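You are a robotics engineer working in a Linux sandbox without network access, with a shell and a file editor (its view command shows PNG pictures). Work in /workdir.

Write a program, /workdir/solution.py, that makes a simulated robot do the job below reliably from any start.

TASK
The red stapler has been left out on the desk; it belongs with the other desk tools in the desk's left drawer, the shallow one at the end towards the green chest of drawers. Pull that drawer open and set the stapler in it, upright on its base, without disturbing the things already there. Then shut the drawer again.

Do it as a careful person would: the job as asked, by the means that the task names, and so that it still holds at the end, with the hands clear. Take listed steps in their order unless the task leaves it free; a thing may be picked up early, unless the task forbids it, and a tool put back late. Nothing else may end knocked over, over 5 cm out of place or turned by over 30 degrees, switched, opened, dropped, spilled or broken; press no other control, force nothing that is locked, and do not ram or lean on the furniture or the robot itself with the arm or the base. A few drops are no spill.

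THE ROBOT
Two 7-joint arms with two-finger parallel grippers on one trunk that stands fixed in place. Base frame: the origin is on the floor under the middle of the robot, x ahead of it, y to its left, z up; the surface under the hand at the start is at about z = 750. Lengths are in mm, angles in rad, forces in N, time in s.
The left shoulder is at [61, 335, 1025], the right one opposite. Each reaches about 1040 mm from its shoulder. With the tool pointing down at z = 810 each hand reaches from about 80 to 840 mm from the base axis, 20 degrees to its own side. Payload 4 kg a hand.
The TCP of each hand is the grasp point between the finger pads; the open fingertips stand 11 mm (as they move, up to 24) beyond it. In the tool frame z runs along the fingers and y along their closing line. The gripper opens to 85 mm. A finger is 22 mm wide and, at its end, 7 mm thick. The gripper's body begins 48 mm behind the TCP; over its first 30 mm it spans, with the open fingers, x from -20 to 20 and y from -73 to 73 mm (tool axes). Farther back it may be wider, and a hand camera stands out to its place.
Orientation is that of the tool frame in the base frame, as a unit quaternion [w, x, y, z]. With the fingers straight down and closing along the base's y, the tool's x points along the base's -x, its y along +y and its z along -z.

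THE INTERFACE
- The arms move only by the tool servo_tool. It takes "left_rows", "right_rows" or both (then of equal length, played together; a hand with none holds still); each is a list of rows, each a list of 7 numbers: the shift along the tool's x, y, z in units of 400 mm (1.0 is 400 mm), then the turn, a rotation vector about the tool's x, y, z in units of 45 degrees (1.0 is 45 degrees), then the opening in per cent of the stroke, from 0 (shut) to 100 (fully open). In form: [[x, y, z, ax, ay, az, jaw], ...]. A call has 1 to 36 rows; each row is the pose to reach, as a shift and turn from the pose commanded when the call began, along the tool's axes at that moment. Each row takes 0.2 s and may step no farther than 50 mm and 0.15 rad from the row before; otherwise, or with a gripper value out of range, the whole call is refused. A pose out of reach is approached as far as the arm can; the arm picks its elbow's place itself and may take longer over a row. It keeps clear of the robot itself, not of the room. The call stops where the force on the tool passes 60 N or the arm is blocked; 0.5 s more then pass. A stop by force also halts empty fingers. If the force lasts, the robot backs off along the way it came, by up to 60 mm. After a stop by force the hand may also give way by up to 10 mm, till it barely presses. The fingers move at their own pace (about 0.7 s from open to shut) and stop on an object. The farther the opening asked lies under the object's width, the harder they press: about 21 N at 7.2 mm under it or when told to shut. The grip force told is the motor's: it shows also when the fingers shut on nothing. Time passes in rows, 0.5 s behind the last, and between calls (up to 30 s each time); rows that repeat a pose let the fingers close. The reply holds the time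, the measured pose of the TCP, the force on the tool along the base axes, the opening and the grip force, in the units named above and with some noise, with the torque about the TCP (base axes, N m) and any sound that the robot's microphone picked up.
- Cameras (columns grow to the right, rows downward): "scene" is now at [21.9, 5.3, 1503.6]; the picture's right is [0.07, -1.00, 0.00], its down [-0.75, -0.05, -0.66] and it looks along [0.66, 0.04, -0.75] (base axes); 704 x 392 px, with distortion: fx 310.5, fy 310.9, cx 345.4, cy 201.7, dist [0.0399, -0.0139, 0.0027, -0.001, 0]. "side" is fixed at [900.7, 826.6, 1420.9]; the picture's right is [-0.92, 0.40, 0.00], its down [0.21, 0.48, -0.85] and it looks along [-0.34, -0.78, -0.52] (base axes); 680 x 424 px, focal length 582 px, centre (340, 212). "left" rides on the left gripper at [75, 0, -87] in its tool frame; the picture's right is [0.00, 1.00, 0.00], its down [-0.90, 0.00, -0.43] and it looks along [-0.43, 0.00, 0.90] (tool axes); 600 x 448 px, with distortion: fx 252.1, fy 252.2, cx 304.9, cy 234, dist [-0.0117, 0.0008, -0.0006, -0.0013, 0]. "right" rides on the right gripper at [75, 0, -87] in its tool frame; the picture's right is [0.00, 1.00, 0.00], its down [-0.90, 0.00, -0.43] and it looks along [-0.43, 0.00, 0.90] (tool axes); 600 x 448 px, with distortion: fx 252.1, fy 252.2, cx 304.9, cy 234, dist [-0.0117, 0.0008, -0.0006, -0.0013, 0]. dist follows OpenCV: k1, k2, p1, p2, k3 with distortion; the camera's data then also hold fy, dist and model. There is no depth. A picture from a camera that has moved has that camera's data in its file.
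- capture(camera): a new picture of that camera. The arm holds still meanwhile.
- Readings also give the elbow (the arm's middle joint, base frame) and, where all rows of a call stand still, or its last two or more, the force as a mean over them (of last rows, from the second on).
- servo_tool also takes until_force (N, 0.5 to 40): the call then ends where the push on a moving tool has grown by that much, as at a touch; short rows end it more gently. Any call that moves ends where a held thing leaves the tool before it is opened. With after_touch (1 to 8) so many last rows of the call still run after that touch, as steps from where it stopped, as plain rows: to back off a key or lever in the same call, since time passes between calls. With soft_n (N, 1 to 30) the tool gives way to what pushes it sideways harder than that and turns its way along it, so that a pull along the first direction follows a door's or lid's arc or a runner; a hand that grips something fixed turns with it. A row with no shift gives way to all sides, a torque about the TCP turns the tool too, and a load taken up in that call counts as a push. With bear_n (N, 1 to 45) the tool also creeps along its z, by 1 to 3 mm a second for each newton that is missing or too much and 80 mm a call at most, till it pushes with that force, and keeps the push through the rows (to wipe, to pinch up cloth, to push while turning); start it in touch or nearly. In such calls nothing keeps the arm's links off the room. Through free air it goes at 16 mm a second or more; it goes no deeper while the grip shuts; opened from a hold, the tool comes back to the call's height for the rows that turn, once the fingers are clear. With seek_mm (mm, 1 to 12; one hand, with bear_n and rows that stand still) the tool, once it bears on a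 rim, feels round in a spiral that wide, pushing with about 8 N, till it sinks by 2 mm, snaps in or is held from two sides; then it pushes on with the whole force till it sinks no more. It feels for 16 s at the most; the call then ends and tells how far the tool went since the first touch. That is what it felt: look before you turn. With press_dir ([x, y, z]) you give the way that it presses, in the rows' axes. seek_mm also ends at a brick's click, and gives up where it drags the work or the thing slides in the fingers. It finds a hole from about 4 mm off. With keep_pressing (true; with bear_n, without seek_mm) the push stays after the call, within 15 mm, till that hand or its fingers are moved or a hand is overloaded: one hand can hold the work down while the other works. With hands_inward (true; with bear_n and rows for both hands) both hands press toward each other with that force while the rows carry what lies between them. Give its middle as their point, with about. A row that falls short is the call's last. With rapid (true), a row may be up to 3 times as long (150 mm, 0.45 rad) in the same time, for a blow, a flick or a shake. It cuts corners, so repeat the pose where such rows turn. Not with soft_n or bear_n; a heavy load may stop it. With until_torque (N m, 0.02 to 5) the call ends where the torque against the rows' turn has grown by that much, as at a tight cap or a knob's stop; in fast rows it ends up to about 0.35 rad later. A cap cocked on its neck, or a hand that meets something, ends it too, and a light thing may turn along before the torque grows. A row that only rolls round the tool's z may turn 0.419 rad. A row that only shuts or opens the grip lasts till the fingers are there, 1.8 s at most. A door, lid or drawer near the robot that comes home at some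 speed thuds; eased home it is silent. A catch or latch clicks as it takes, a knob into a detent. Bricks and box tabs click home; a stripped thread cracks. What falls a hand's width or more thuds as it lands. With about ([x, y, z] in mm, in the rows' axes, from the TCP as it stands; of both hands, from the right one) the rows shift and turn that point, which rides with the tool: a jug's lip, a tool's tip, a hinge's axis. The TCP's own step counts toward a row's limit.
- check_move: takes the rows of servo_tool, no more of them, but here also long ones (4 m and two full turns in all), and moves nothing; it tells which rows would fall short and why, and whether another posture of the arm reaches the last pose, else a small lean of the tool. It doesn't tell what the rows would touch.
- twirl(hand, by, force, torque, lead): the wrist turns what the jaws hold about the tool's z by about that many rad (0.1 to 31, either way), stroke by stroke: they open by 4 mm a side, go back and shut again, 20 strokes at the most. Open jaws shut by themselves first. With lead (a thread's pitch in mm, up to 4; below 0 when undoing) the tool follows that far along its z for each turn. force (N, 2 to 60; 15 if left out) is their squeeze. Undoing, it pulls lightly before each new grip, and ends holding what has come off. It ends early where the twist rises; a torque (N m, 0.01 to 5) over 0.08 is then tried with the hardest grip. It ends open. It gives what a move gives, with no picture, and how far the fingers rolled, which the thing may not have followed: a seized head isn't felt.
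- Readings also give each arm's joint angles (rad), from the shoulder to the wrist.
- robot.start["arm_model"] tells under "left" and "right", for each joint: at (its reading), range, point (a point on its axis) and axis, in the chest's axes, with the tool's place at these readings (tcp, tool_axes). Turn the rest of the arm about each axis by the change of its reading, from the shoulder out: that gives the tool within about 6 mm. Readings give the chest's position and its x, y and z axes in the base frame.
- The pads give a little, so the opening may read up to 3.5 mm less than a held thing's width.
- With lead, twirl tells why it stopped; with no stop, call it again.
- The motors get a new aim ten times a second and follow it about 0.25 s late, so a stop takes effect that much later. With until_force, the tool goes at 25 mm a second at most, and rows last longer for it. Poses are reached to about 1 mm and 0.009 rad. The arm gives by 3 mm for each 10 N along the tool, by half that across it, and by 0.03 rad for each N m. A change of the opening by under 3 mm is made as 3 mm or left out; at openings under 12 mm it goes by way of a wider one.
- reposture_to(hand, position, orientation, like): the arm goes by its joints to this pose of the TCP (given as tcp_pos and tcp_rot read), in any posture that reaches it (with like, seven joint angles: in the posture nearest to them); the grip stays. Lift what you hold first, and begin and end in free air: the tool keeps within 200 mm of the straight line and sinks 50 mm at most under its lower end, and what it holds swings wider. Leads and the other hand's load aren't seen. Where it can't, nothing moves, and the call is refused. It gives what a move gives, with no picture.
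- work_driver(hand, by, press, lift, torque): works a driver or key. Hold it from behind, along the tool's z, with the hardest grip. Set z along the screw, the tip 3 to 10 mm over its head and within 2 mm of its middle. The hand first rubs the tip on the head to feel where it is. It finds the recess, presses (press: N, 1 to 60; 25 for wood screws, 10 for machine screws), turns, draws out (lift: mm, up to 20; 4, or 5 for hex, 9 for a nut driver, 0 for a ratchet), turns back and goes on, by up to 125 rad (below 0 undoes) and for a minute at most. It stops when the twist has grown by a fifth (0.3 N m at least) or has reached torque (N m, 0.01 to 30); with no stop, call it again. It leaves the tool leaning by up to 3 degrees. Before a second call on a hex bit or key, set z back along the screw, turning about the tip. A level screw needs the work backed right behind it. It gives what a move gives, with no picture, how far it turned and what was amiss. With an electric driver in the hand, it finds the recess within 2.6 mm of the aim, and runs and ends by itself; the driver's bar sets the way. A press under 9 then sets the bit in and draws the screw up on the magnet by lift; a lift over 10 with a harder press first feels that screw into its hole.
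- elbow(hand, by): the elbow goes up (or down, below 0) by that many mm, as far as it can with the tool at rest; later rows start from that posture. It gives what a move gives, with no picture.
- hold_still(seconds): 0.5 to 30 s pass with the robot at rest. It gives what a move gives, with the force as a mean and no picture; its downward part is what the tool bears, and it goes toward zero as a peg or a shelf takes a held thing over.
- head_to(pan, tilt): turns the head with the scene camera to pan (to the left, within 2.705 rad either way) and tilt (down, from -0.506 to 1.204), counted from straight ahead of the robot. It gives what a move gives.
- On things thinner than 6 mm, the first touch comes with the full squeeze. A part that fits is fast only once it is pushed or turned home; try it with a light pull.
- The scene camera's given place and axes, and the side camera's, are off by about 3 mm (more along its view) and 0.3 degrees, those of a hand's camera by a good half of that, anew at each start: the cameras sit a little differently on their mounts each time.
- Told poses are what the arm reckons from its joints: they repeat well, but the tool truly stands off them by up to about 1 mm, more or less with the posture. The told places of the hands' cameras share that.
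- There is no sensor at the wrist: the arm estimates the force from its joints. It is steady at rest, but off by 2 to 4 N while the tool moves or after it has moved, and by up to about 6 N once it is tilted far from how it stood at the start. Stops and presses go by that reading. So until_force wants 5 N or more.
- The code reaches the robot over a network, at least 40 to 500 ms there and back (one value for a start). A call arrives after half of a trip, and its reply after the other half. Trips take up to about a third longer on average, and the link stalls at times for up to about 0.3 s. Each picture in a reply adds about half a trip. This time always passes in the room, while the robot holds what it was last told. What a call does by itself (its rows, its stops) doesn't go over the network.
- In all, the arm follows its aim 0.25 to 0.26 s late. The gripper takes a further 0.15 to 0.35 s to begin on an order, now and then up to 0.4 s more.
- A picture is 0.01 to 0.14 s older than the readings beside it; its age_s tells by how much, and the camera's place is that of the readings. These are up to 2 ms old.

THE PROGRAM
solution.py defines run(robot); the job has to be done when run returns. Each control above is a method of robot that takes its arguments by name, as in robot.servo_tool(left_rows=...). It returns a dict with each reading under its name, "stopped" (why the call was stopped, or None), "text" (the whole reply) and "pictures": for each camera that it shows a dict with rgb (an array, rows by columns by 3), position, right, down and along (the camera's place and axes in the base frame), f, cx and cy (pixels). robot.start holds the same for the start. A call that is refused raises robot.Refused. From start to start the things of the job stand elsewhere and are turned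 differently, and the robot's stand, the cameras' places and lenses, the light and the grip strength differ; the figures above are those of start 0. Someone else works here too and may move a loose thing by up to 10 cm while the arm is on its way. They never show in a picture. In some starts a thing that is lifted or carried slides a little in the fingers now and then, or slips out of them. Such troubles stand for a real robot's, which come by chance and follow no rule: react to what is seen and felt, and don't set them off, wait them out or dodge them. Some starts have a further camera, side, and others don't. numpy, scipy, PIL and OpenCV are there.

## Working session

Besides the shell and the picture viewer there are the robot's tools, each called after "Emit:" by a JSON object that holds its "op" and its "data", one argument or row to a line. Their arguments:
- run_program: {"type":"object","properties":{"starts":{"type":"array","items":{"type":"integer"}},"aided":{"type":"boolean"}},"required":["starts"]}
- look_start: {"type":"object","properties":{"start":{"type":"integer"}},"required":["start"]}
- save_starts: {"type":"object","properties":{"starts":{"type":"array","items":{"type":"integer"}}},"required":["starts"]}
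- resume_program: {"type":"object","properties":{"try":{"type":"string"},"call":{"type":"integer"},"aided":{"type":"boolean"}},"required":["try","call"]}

Start 0 reads:
t: 0.0
left_tcp_pos: [446.4, 110.5, 1068.2]
left_tcp_rot: [0.0, 0.0, 1.0, 0.0]
left_force: [0.0, 0.0, 0.0]
left_wrist_torque: [0.0, 0.0, 0.0]
left_grip_width: 85.3
left_gripper_force: 0.0
left_joint angles: [0.213, 0.358, -0.445, 1.384, 0.154, 1.433, 2.487]
left_elbow: [202.9, 305.1, 1420.0]
right_tcp_pos: [520.4, -350.1, 985.7]
right_tcp_rot: [0.001, 0.0, 1.0, -0.001]
right_force: [0.0, 0.0, 0.0]
right_wrist_torque: [0.0, 0.0, 0.0]
right_grip_width: 85.3
right_gripper_force: 0.1
right_joint angles: [0.641, 0.592, 1.133, 1.562, -0.546, 1.337, -2.587]
right_elbow: [258.1, -194.1, 1371.1]
chest position: [0.1, -0.1, 1024.8]
chest axes: [[1.0, 0.0, 0.0], [0.0, 1.0, 0.0], [0.0, 0.0, 1.0]]
head pan, tilt: [0.068, 0.852]
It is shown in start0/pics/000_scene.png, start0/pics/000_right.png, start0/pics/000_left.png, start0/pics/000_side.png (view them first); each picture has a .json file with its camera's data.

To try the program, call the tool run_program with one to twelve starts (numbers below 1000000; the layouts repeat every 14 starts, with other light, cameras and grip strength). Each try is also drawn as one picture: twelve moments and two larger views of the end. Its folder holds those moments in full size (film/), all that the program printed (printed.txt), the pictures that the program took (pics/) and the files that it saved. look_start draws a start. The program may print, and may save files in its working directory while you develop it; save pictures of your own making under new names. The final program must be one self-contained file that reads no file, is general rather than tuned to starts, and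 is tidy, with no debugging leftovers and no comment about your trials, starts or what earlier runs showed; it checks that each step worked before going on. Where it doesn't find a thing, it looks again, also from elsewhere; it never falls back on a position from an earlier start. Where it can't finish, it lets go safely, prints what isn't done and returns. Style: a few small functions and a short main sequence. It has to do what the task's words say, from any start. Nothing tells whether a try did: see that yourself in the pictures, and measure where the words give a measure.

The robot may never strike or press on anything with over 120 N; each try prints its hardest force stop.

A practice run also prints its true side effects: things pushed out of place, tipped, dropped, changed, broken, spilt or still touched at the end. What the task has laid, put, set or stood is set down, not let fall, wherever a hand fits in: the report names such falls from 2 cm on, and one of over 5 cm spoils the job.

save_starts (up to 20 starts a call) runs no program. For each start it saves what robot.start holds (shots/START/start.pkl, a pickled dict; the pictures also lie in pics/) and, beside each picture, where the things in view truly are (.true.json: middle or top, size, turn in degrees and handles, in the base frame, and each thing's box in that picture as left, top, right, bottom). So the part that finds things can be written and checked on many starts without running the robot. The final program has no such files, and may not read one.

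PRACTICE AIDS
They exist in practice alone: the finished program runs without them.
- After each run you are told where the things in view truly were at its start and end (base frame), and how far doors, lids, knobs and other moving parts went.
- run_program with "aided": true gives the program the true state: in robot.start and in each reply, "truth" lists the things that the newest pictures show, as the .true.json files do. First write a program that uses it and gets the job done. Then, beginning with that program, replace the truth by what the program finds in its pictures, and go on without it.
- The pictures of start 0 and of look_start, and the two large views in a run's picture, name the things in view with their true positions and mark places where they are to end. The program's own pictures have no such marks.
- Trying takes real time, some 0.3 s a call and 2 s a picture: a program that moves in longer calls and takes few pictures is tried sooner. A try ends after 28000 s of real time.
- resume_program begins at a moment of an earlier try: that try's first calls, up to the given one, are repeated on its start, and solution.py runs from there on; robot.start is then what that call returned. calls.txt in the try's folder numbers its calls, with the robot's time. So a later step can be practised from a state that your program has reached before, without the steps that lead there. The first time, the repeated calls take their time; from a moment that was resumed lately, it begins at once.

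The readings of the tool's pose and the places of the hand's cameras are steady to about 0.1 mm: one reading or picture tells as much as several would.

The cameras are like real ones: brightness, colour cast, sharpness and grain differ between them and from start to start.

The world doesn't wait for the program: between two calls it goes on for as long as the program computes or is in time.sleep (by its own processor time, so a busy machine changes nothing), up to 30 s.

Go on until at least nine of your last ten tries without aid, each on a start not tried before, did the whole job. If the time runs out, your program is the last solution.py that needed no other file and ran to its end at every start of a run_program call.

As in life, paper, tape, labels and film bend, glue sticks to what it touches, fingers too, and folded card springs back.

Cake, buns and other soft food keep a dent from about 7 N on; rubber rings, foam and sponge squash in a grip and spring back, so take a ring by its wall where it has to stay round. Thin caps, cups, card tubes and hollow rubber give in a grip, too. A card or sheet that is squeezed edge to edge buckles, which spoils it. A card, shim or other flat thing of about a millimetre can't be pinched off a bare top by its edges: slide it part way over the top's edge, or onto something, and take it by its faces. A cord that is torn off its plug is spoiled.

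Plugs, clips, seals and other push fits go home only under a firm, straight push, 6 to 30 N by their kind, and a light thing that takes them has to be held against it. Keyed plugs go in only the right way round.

```bash
cd /workdir; ls -laR . | head -50; cat start0/pics/*.json; nproc; python3 -c "import cv2,scipy,numpy;print(cv2.__version__,scipy.__version__,numpy.__version__)"
```

```text
.:
total 16
drwxr-xr-x  4 agent agent 4096 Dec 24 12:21 .
drwxr-xr-x 22 root  root  4096 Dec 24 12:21 ..
drwxr-xr-x  2 agent agent 4096 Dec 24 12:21 pics
drwxr-xr-x  3 agent agent 4096 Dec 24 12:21 start0

./pics:
total 8
drwxr-xr-x 2 agent agent 4096 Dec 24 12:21 .
drwxr-xr-x 4 agent agent 4096 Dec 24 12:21 ..

./start0:
total 12
drwxr-xr-x 3 agent agent 4096 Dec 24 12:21 .
drwxr-xr-x 4 agent agent 4096 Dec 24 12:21 ..
drwxr-xr-x 2 agent agent 4096 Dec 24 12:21 pics

./start0/pics:
total 1620
drwxr-xr-x 2 agent agent   4096 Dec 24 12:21 .
drwxr-xr-x 3 agent agent   4096 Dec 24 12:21 ..
-rw-r--r-- 1 agent agent    273 Jan  1  1970 000_left.json
-rw-r--r-- 1 agent agent 404627 Jan  1  1970 000_left.png
-rw-r--r-- 1 agent agent    273 Jan  1  1970 000_right.json
-rw-r--r-- 1 agent agent 372986 Jan  1  1970 000_right.png
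-rw-r--r-- 1 agent agent    270 Jan  1  1970 000_scene.json
-rw-r--r-- 1 agent agent 395219 Jan  1  1970 000_scene.png
-rw-r--r-- 1 agent agent    195 Jan  1  1970 000_side.json
-rw-r--r-- 1 agent agent 451085 Jan  1  1970 000_side.png
{"position": [371.2, 109.8, 1155.3], "right": [-0.0007, 1.0, 0.0001], "down": [0.9021, 0.0006, 0.4313], "along": [0.4313, 0.0004, -0.9021], "f": 252.1, "cx": 304.9, "cy": 234.0, "fy": 252.2, "dist": [-0.0117, 0.0008, -0.0006, -0.0013, 0], "model": "radial", "age_s": 0.085}{"position": [445.1, -349.6, 1073.0], "right": [-0.001, 1.0, -0.0011], "down": [0.9019, 0.0014, 0.432], "along": [0.432, -0.0005, -0.9019], "f": 252.1, "cx": 304.9, "cy": 234.0, "fy": 252.2, "dist": [-0.0117, 0.0008, -0.0006, -0.0013, 0], "model": "radial", "age_s": 0.106}{"position": [21.9, 5.3, 1503.6], "right": [0.0678, -0.9977, 0.0], "down": [-0.7501, -0.051, -0.6593], "along": [0.6578, 0.0447, -0.7519], "f": 310.5, "cx": 345.4, "cy": 201.7, "fy": 310.9, "dist": [0.0399, -0.0139, 0.0027, -0.001, 0], "model": "radial", "age_s": 0.102}{"position": [900.7, 826.6, 1420.9], "right": [-0.916, 0.4011, 0.0], "down": [0.2081, 0.4753, -0.8548], "along": [-0.3429, -0.7831, -0.5189], "f": 582.5, "cx": 340.0, "cy": 212.0, "age_s": 0.083}2
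4.12.0 1.16.1 2.3.5
```

View /workdir/start0/pics/000_scene.png

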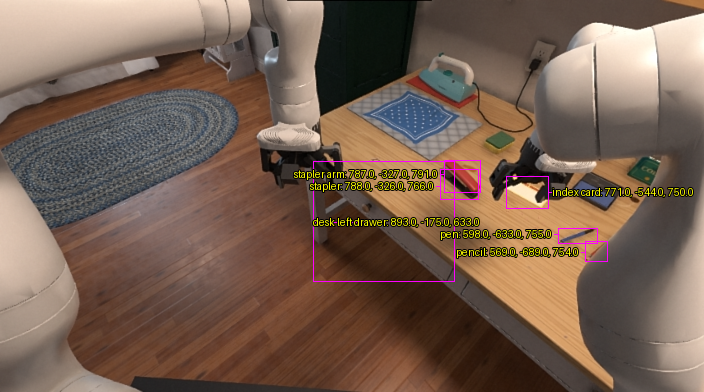

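View /workdir/start0/pics/000_right.png

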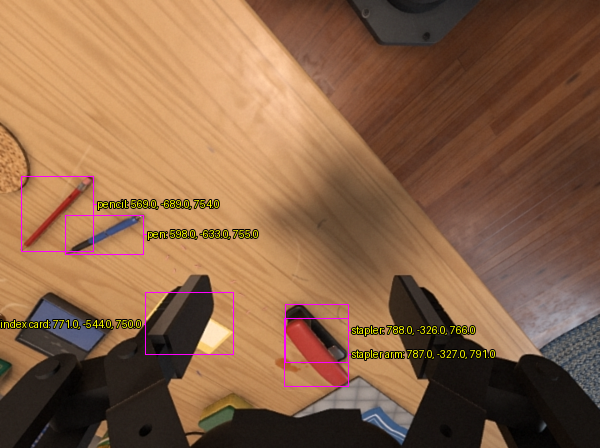

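View /workdir/start0/pics/000_left.png

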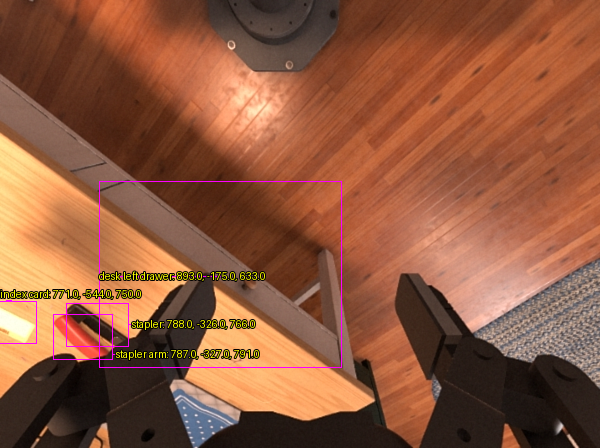

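View /workdir/start0/pics/000_side.png

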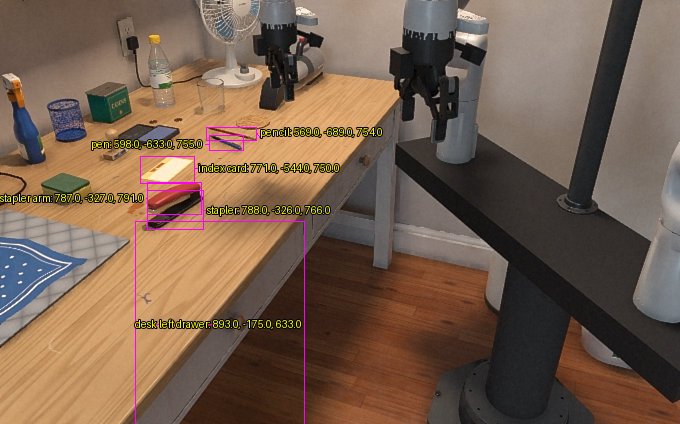

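Emit:
{"op": "save_starts", "data": {
  "starts": [0,1,2,3,4,5,6,7,8,9,10,11,12,13,14,15,16,17,18,19]
}}

```text
shots/0: start.pkl, pics/000_scene.true.json, pics/000_right.true.json, pics/000_left.true.json, pics/000_side.true.json
shots/1: start.pkl, pics/000_scene.true.json, pics/000_right.true.json, pics/000_left.true.json, pics/000_side.true.json
shots/2: start.pkl, pics/000_scene.true.json, pics/000_right.true.json, pics/000_left.true.json, pics/000_side.true.json
shots/3: start.pkl, pics/000_scene.true.json, pics/000_right.true.json, pics/000_left.true.json, pics/000_side.true.json
shots/4: start.pkl, pics/000_scene.true.json, pics/000_right.true.json, pics/000_left.true.json, pics/000_side.true.json
shots/5: start.pkl, pics/000_scene.true.json, pics/000_right.true.json, pics/000_left.true.json, pics/000_side.true.json
shots/6: start.pkl, pics/000_scene.true.json, pics/000_right.true.json, pics/000_left.true.json, pics/000_side.true.json
shots/7: start.pkl, pics/000_scene.true.json, pics/000_right.true.json, pics/000_left.true.json, pics/000_side.true.json
shots/8: start.pkl, pics/000_scene.true.json, pics/000_right.true.json, pics/000_left.true.json, pics/000_side.true.json
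shots/9: start.pkl, pics/000_scene.true.json, pics/000_right.true.json, pics/000_left.true.json, pics/000_side.true.json
shots/10: start.pkl, pics/000_scene.true.json, pics/000_right.true.json, pics/000_left.true.json, pics/000_side.true.json
shots/11: start.pkl, pics/000_scene.true.json, pics/000_right.true.json, pics/000_left.true.json, pics/000_side.true.json
shots/12: start.pkl, pics/000_scene.true.json, pics/000_right.true.json, pics/000_left.true.json, pics/000_side.true.json
shots/13: start.pkl, pics/000_scene.true.json, pics/000_right.true.json, pics/000_left.true.json, pics/000_side.true.json
shots/14: start.pkl, pics/000_scene.true.json, pics/000_right.true.json, pics/000_left.true.json, pics/000_side.true.json
shots/15: start.pkl, pics/000_scene.true.json, pics/000_right.true.json, pics/000_left.true.json, pics/000_side.true.json
shots/16: start.pkl, pics/000_scene.true.json, pics/000_right.true.json, pics/000_left.true.json, pics/000_side.true.json
shots/17: start.pkl, pics/000_scene.true.json, pics/000_right.true.json, pics/000_left.true.json, pics/000_side.true.json
shots/18: start.pkl, pics/000_scene.true.json, pics/000_right.true.json, pics/000_left.true.json, pics/000_side.true.json
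shots/19: start.pkl, pics/000_scene.true.json, pics/000_right.true.json, pics/000_left.true.json, pics/000_side.true.json
```

```bash
cd /workdir; ls shots/0 shots/0/pics; cat shots/0/pics/*.true.json; echo; python3 -c "
import pickle
s=pickle.load(open('shots/0/start.pkl','rb'))
for k,v in s.items():
    if k=='pictures':
        for c,p in v.items(): print(c,{a:(b if a!='rgb' else b.shape) for a,b in p.items()})
    else: print(k,v)
"
```

```text
shots/0:
pics
start.pkl

shots/0/pics:
000_left.json
000_left.png
000_left.true.json
000_right.json
000_right.png
000_right.true.json
000_scene.json
000_scene.png
000_scene.true.json
000_side.json
000_side.png
000_side.true.json
{"time_s": 0.0, "things": [{"name": "desk left drawer", "centre": [893.0, -175.0, 633.0], "handles": [[738.0, -20.0, 655.0]], "moves": "slides", "axis": [-0.71, 0.71, 0.0], "now": 0.0, "shut_open": [0.0, 380.0], "box": [99, 181, 341, 367]}, {"name": "stapler", "centre": [788.0, -326.0, 766.0], "size": [150.0, 38.0, 32.0], "yaw": -144.0, "tilt": 0, "foot_top_z": [750.0, 782.0], "box": [66, 303, 128, 346]}, {"name": "stapler arm", "centre": [787.0, -327.0, 791.0], "handles": [[821.0, -302.0, 806.0]], "moves": "turns", "axis": [-0.59, 0.8, 0.0], "pivot": [741.0, -361.0, 774.0], "now": -0.0, "shut_open": [0.0, 9.0], "box": [53, 314, 112, 359]}, {"name": "pen", "centre": [598.0, -633.0, 755.0], "size": [142.0, 12.0, 10.0], "yaw": -65.0, "tilt": 0, "foot_top_z": [750.0, 760.0]}, {"name": "index card", "centre": [771.0, -544.0, 750.0], "corners": [[756.0, -617.0, 750.0], [841.0, -523.0, 750.0], [785.0, -472.0, 750.0], [700.0, -566.0, 750.0]], "top_z": 750.0, "own_corners": [[785.0, -472.0, 750.0], [700.0, -566.0, 750.0], [756.0, -617.0, 750.0], [841.0, -523.0, 750.0]], "lies_open": 1.0, "box": [-13, 301, 36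, 343]}, {"name": "pencil", "centre": [569.0, -689.0, 754.0], "size": [172.0, 8.0, 8.0], "yaw": -53.0, "tilt": 0, "foot_top_z": [750.0, 758.0]}]}{"time_s": 0.0, "things": [{"name": "desk left drawer", "centre": [893.0, -175.0, 633.0], "handles": [[738.0, -20.0, 655.0]], "moves": "slides", "axis": [-0.71, 0.71, 0.0], "now": 0.0, "shut_open": [0.0, 380.0]}, {"name": "stapler", "centre": [788.0, -326.0, 766.0], "size": [150.0, 38.0, 32.0], "yaw": -144.0, "tilt": 0, "foot_top_z": [750.0, 782.0], "box": [285, 304, 348, 362]}, {"name": "stapler arm", "centre": [787.0, -327.0, 791.0], "handles": [[821.0, -302.0, 806.0]], "moves": "turns", "axis": [-0.59, 0.8, 0.0], "pivot": [741.0, -361.0, 774.0], "now": -0.0, "shut_open": [0.0, 9.0], "box": [284, 318, 348, 386]}, {"name": "pen", "centre": [598.0, -633.0, 755.0], "size": [142.0, 12.0, 10.0], "yaw": -65.0, "tilt": 0, "foot_top_z": [750.0, 760.0], "box": [65, 215, 143, 254]}, {"name": "index card", "centre": [771.0, -544.0, 750.0], "corners": [[756.0, -617.0, 750.0], [841.0, -523.0, 750.0], [785.0, -472.0, 750.0], [700.0, -566.0, 750.0]], "top_z": 750.0, "own_corners": [[785.0, -472.0, 750.0], [700.0, -566.0, 750.0], [756.0, -617.0, 750.0], [841.0, -523.0, 750.0]], "lies_open": 1.0, "box": [145, 292, 233, 354]}, {"name": "pencil", "centre": [569.0, -689.0, 754.0], "size": [172.0, 8.0, 8.0], "yaw": -53.0, "tilt": 0, "foot_top_z": [750.0, 758.0], "box": [21, 176, 93, 251]}]}{"time_s": 0.0, "things": [{"name": "desk left drawer", "centre": [893.0, -175.0, 633.0], "handles": [[738.0, -20.0, 655.0]], "moves": "slides", "axis": [-0.71, 0.71, 0.0], "now": 0.0, "shut_open": [0.0, 380.0], "box": [313, 161, 454, 281]}, {"name": "stapler", "centre": [788.0, -326.0, 766.0], "size": [150.0, 38.0, 32.0], "yaw": -144.0, "tilt": 0, "foot_top_z":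 [750.0, 782.0], "box": [440, 169, 478, 199]}, {"name": "stapler arm", "centre": [787.0, -327.0, 791.0], "handles": [[821.0, -302.0, 806.0]], "moves": "turns", "axis": [-0.59, 0.8, 0.0], "pivot": [741.0, -361.0, 774.0], "now": -0.0, "shut_open": [0.0, 9.0], "box": [444, 160, 480, 192]}, {"name": "pen", "centre": [598.0, -633.0, 755.0], "size": [142.0, 12.0, 10.0], "yaw": -65.0, "tilt": 0, "foot_top_z": [750.0, 760.0], "box": [558, 228, 597, 243]}, {"name": "index card", "centre": [771.0, -544.0, 750.0], "corners": [[756.0, -617.0, 750.0], [841.0, -523.0, 750.0], [785.0, -472.0, 750.0], [700.0, -566.0, 750.0]], "top_z": 750.0, "own_corners": [[785.0, -472.0, 750.0], [700.0, -566.0, 750.0], [756.0, -617.0, 750.0], [841.0, -523.0, 750.0]], "lies_open": 1.0, "box": [506, 176, 548, 208]}, {"name": "pencil", "centre": [569.0, -689.0, 754.0], "size": [172.0, 8.0, 8.0], "yaw": -53.0, "tilt": 0, "foot_top_z": [750.0, 758.0], "box": [585, 241, 607, 261]}]}{"time_s": 0.0, "things": [{"name": "desk left drawer", "centre": [893.0, -175.0, 633.0], "handles": [[738.0, -20.0, 655.0]], "moves": "slides", "axis": [-0.71, 0.71, 0.0], "now": 0.0, "shut_open": [0.0, 380.0], "box": [135, 221, 304, 424]}, {"name": "stapler", "centre": [788.0, -326.0, 766.0], "size": [150.0, 38.0, 32.0], "yaw": -144.0, "tilt": 0, "foot_top_z": [750.0, 782.0], "box": [147, 190, 203, 229]}, {"name": "stapler arm", "centre": [787.0, -327.0, 791.0], "handles": [[821.0, -302.0, 806.0]], "moves": "turns", "axis": [-0.59, 0.8, 0.0], "pivot": [741.0, -361.0, 774.0], "now": -0.0, "shut_open": [0.0, 9.0], "box": [147, 182, 201, 214]}, {"name": "pen", "centre": [598.0, -633.0, 755.0], "size": [142.0, 12.0, 10.0], "yaw": -65.0, "tilt": 0, "foot_top_z": [750.0, 760.0], "box": [209, 135, 243, 150]}, {"name": "index card", "centre":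 [771.0, -544.0, 750.0], "corners": [[756.0, -617.0, 750.0], [841.0, -523.0, 750.0], [785.0, -472.0, 750.0], [700.0, -566.0, 750.0]], "top_z": 750.0, "own_corners": [[785.0, -472.0, 750.0], [700.0, -566.0, 750.0], [756.0, -617.0, 750.0], [841.0, -523.0, 750.0]], "lies_open": 1.0, "box": [140, 156, 194, 183]}, {"name": "pencil", "centre": [569.0, -689.0, 754.0], "size": [172.0, 8.0, 8.0], "yaw": -53.0, "tilt": 0, "foot_top_z": [750.0, 758.0], "box": [206, 127, 256, 140]}]}
stopped None
text t: 0.0
left_tcp_pos: [446.4, 110.5, 1068.2]
left_tcp_rot: [0.0, 0.0, 1.0, 0.0]
left_force: [0.0, 0.0, 0.0]
left_wrist_torque: [0.0, 0.0, 0.0]
left_grip_width: 85.3
left_gripper_force: 0.0
left_joint angles: [0.213, 0.358, -0.445, 1.384, 0.154, 1.433, 2.487]
left_elbow: [202.9, 305.1, 1420.0]
right_tcp_pos: [520.4, -350.1, 985.7]
right_tcp_rot: [0.001, 0.0, 1.0, -0.001]
right_force: [0.0, 0.0, 0.0]
right_wrist_torque: [0.0, 0.0, 0.0]
right_grip_width: 85.3
right_gripper_force: 0.1
right_joint angles: [0.641, 0.592, 1.133, 1.562, -0.546, 1.337, -2.587]
right_elbow: [258.1, -194.1, 1371.1]
chest position: [0.1, -0.1, 1024.8]
chest axes: [[1.0, 0.0, 0.0], [0.0, 1.0, 0.0], [0.0, 0.0, 1.0]]
head pan, tilt: [0.068, 0.852]
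t 0.0
left_tcp_pos [446.4, 110.5, 1068.2]
left_tcp_rot [0.0, 0.0, 1.0, 0.0]
left_force [0.0, 0.0, 0.0]
left_wrist_torque [0.0, 0.0, 0.0]
left_grip_width 85.3
left_gripper_force 0.0
left_joint angles [0.213, 0.358, -0.445, 1.384, 0.154, 1.433, 2.487]
left_elbow [202.9, 305.1, 1420.0]
right_tcp_pos [520.4, -350.1, 985.7]
right_tcp_rot [0.001, 0.0, 1.0, -0.001]
right_force [0.0, 0.0, 0.0]
right_wrist_torque [0.0, 0.0, 0.0]
right_grip_width 85.3
right_gripper_force 0.1
right_joint angles [0.641, 0.592, 1.133, 1.562, -0.546, 1.337, -2.587]
right_elbow [258.1, -194.1, 1371.1]
chest position [0.1, -0.1, 1024.8]
chest axes [[1.0, 0.0, 0.0], [0.0, 1.0, 0.0], [0.0, 0.0, 1.0]]
head pan, tilt [0.068, 0.852]
scene {'position': array([  21.9,    5.3, 1503.6]), 'right': array([ 0.0678, -0.9977,  0.    ]), 'down': array([-0.7501, -0.051 , -0.6593]), 'along': array([ 0.6578,  0.0447, -0.7519]), 'f': 310.5, 'cx': 345.4, 'cy': 201.7, 'fy': 310.9, 'dist': array([ 0.0399, -0.0139,  0.0027, -0.001 ,  0.    ]), 'model': 'radial', 'age_s': 0.102, 'rgb': (392, 704, 3)}
right {'position': array([ 445.1, -349.6, 1073. ]), 'right': array([-0.001 ,  1.    , -0.0011]), 'down': array([0.9019, 0.0014, 0.432 ]), 'along': array([ 4.320e-01, -5.000e-04, -9.019e-01]), 'f': 252.1, 'cx': 304.9, 'cy': 234.0, 'fy': 252.2, 'dist': array([-0.0117,  0.0008, -0.0006, -0.0013,  0.    ]), 'model': 'radial', 'age_s': 0.106, 'rgb': (448, 600, 3)}
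left {'position': array([ 371.2,  109.8, 1155.3]), 'right': array([-7.e-04,  1.e+00,  1.e-04]), 'down': array([9.021e-01, 6.000e-04, 4.313e-01]), 'along': array([ 4.313e-01,  4.000e-04, -9.021e-01]), 'f': 252.1, 'cx': 304.9, 'cy': 234.0, 'fy': 252.2, 'dist': array([-0.0117,  0.0008, -0.0006, -0.0013,  0.    ]), 'model': 'radial', 'age_s': 0.085, 'rgb': (448, 600, 3)}
side {'position': array([ 900.7,  826.6, 1420.9]), 'right': array([-0.916 ,  0.4011,  0.    ]), 'down': array([ 0.2081,  0.4753, -0.8548]), 'along': array([-0.3429, -0.7831, -0.5189]), 'f': 582.5, 'cx': 340.0, 'cy': 212.0, 'age_s': 0.083, 'rgb': (424, 680, 3)}
arm_model {'left': {'at': [0.21241, 0.35814, -0.44541, 1.3844, 0.15394, 1.43309, 2.48797], 'range': [[-3.05433, 3.05433], [-2.19911, 2.19911], [-3.05433, 3.05433], [0.03491, 2.53073], [-3.05433, 3.05433], [-2.04204, 2.04204], [-3.05433, 3.05433]], 'point': [[60.0, 330.0, -128.4], [61.1, 335.3, 0.0], [134.6, 325.9, 197.0], [202.9, 305.3, 395.0], [363.0, 174.6, 367.4], [446.2, 110.7, 352.9], [446.2, 110.6, 185.4]], 'axis': [[0.0, 0.0, -1.0], [0.2108, 0.9775, 0.0], [0.3426, -0.0739, 0.9366], [0.5847, 0.7971, -0.151], [0.7861, -0.6026, -0.1372], [0.6085, 0.7936, 0.0008], [0.0006, 0.0006, -1.0]], 'slides': [False, False, False, False, False, False, False], 'tcp': [446.3, 110.7, 43.4], 'tool_axes': [[-1.0, 0.0005, -0.0006], [0.0005, 1.0, 0.0006], [0.0006, 0.0006, -1.0]]}, 'right': {'at': [0.64036, 0.59219, 1.13237, 1.56224, -0.54559, 1.33692, -2.58693], 'range': [[-3.05433, 3.05433], [-2.19911, 2.19911], [-3.05433, 3.05433], [0.03491, 2.53073], [-3.05433, 3.05433], [-2.04204, 2.04204], [-3.05433, 3.05433]], 'point': [[60.0, -330.0, -128.4], [63.2, -334.3, 0.0], [161.2, -269.3, 174.6], [257.6, -194.1, 345.9], [432.2, -295.9, 294.8], [519.9, -350.0, 270.4], [520.3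, -350.1, 102.9]], 'axis': [[0.0, 0.0, 1.0], [-0.5975, 0.8019, 0.0], [-0.4476, -0.3335, -0.8297], [0.3487, 0.7893, -0.5054], [-0.8273, 0.5126, 0.2299], [0.5267, 0.8501, -0.0004], [-0.0015, 0.0013, 1.0]], 'slides': [False, False, False, False, False, False, False], 'tcp': [520.5, -350.3, -39.1], 'tool_axes': [[-1.0, 0.0, -0.0015], [0.0001, 1.0, -0.0013], [0.0015, -0.0013, -1.0]]}}
```

```bash
cd /workdir; cat > truth.py <<'E'
import json,glob,pickle
def truth(s):
    d={}
    for f in glob.glob(f'/workdir/shots/{s}/pics/*.true.json'):
        for t in json.load(open(f))['things']: d[t['name']]=t
    return d
def start(s): return pickle.load(open(f'/workdir/shots/{s}/start.pkl','rb'))
E
python3 -c "
from truth import *
import numpy as np
for s in range(20):
    d=truth(s); st=start(s)
    dr=d.get('desk left drawer'); sp=d.get('stapler')
    print(s,list(st['pictures']),st['left_tcp_pos'],st['right_tcp_pos'],st['head pan, tilt'], st['chest position'])
    if dr:
      a=np.array(dr['axis']);h=np.array(dr['handles'][0]); l=np.array([a[1],-a[0],0])
      print('   dr',dr['centre'],dr['handles'],dr['axis'],dr['now'],dr['shut_open'], round(np.degrees(np.arctan2(-a[1],-a[0]))))
    if sp and dr:
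      c=np.array(sp['centre'])-h
      print('   st',sp['centre'],sp['size'],sp['yaw'],'in',round(-c@a),'left',round(c@l), 'relyaw',round((sp['yaw']-np.degrees(np.arctan2(-a[1],-a[0])))%360), d['stapler arm']['handles'])
    print('   ',list(d))
"
python3 -c "
import cv2,numpy as np
for name in ['scene','left','right']:
  ims=[cv2.imread(f'shots/{s}/pics/000_{name}.png') for s in range(14)]
  for s,i in enumerate(ims): cv2.putText(i,str(s),(10,30),0,1,(0,255,0),2)
  ims.append(np.zeros_like(ims[0]))
  cv2.imwrite(f'pics/all_{name}.png',np.vstack([np.hstack(ims[i:i+3]) for i in range(0,15,3)]))
"
```

```text
0 ['scene', 'right', 'left', 'side'] [446.4, 110.5, 1068.2] [520.4, -350.1, 985.7] [0.068, 0.852] [0.1, -0.1, 1024.8]
   dr [893.0, -175.0, 633.0] [[738.0, -20.0, 655.0]] [-0.71, 0.71, 0.0] 0.0 [0.0, 380.0] -45
   st [788.0, -326.0, 766.0] [150.0, 38.0, 32.0] -144.0 in 253 left -182 relyaw 261 [[821.0, -302.0, 806.0]]
    ['desk left drawer', 'stapler', 'stapler arm', 'pen', 'index card', 'pencil']
1 ['scene', 'right', 'left', 'side'] [513.4, 180.0, 964.0] [534.6, -326.9, 964.7] [-0.539, 0.688] [0.1, -0.1, 1024.8]
   dr [964.0, -246.0, 633.0] [[809.0, -91.0, 655.0]] [-0.71, 0.71, 0.0] 0.0 [0.0, 380.0] -45
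   st [784.0, -199.0, 766.0] [150.0, 38.0, 32.0] -148.0 in 59 left -94 relyaw 257 [[818.0, -177.0, 806.0]]
    ['desk left drawer', 'stapler', 'stapler arm']
2 ['scene', 'right', 'left', 'side'] [503.0, 205.4, 1027.7] [552.2, -297.8, 991.4] [0.305, 0.843] [-0.1, 0.1, 1024.9]
   dr [928.0, -210.0, 633.0] [[773.0, -55.0, 655.0]] [-0.71, 0.71, 0.0] 0.0 [0.0, 380.0] -45
   st [806.0, -147.0, 766.0] [150.0, 38.0, 32.0] -48.0 in 89 left -42 relyaw 357 [[779.0, -117.0, 806.0]]
    ['desk left drawer', 'stapler', 'stapler arm', 'pen', 'index card']
3 ['scene', 'right', 'left', 'side'] [528.2, 126.2, 967.0] [513.6, -354.1, 1063.7] [-0.447, 0.782] [-0.2, -0.0, 1024.8]
   dr [964.0, -246.0, 633.0] [[809.0, -91.0, 655.0]] [-0.71, 0.71, 0.0] 0.0 [0.0, 380.0] -45
   st [693.0, -416.0, 766.0] [150.0, 38.0, 32.0] 128.0 in 148 left -313 relyaw 173 [[717.0, -447.0, 806.0]]
    ['desk left drawer', 'stapler', 'stapler arm']
4 ['scene', 'right', 'left', 'side'] [494.9, 225.3, 983.1] [509.9, -188.2, 992.7] [-0.044, 0.815] [0.1, 0.1, 1024.9]
   dr [964.0, -175.0, 633.0] [[809.0, -20.0, 655.0]] [-0.71, 0.71, 0.0] 0.0 [0.0, 380.0] -45Traceback (most recent call last):
  File "<string>", line 13, in <module>
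    print('   st',sp['centre'],sp['size'],sp['yaw'],'in',round(-c@a),'left',round(c@l), 'relyaw',round((sp['yaw']-np.degrees(np.arctan2(-a[1],-a[0])))%360), d['stapler arm']['handles'])
                                                                                                                                                             ~^^^^^^^^^^^^^^^
KeyError: 'stapler arm'
```

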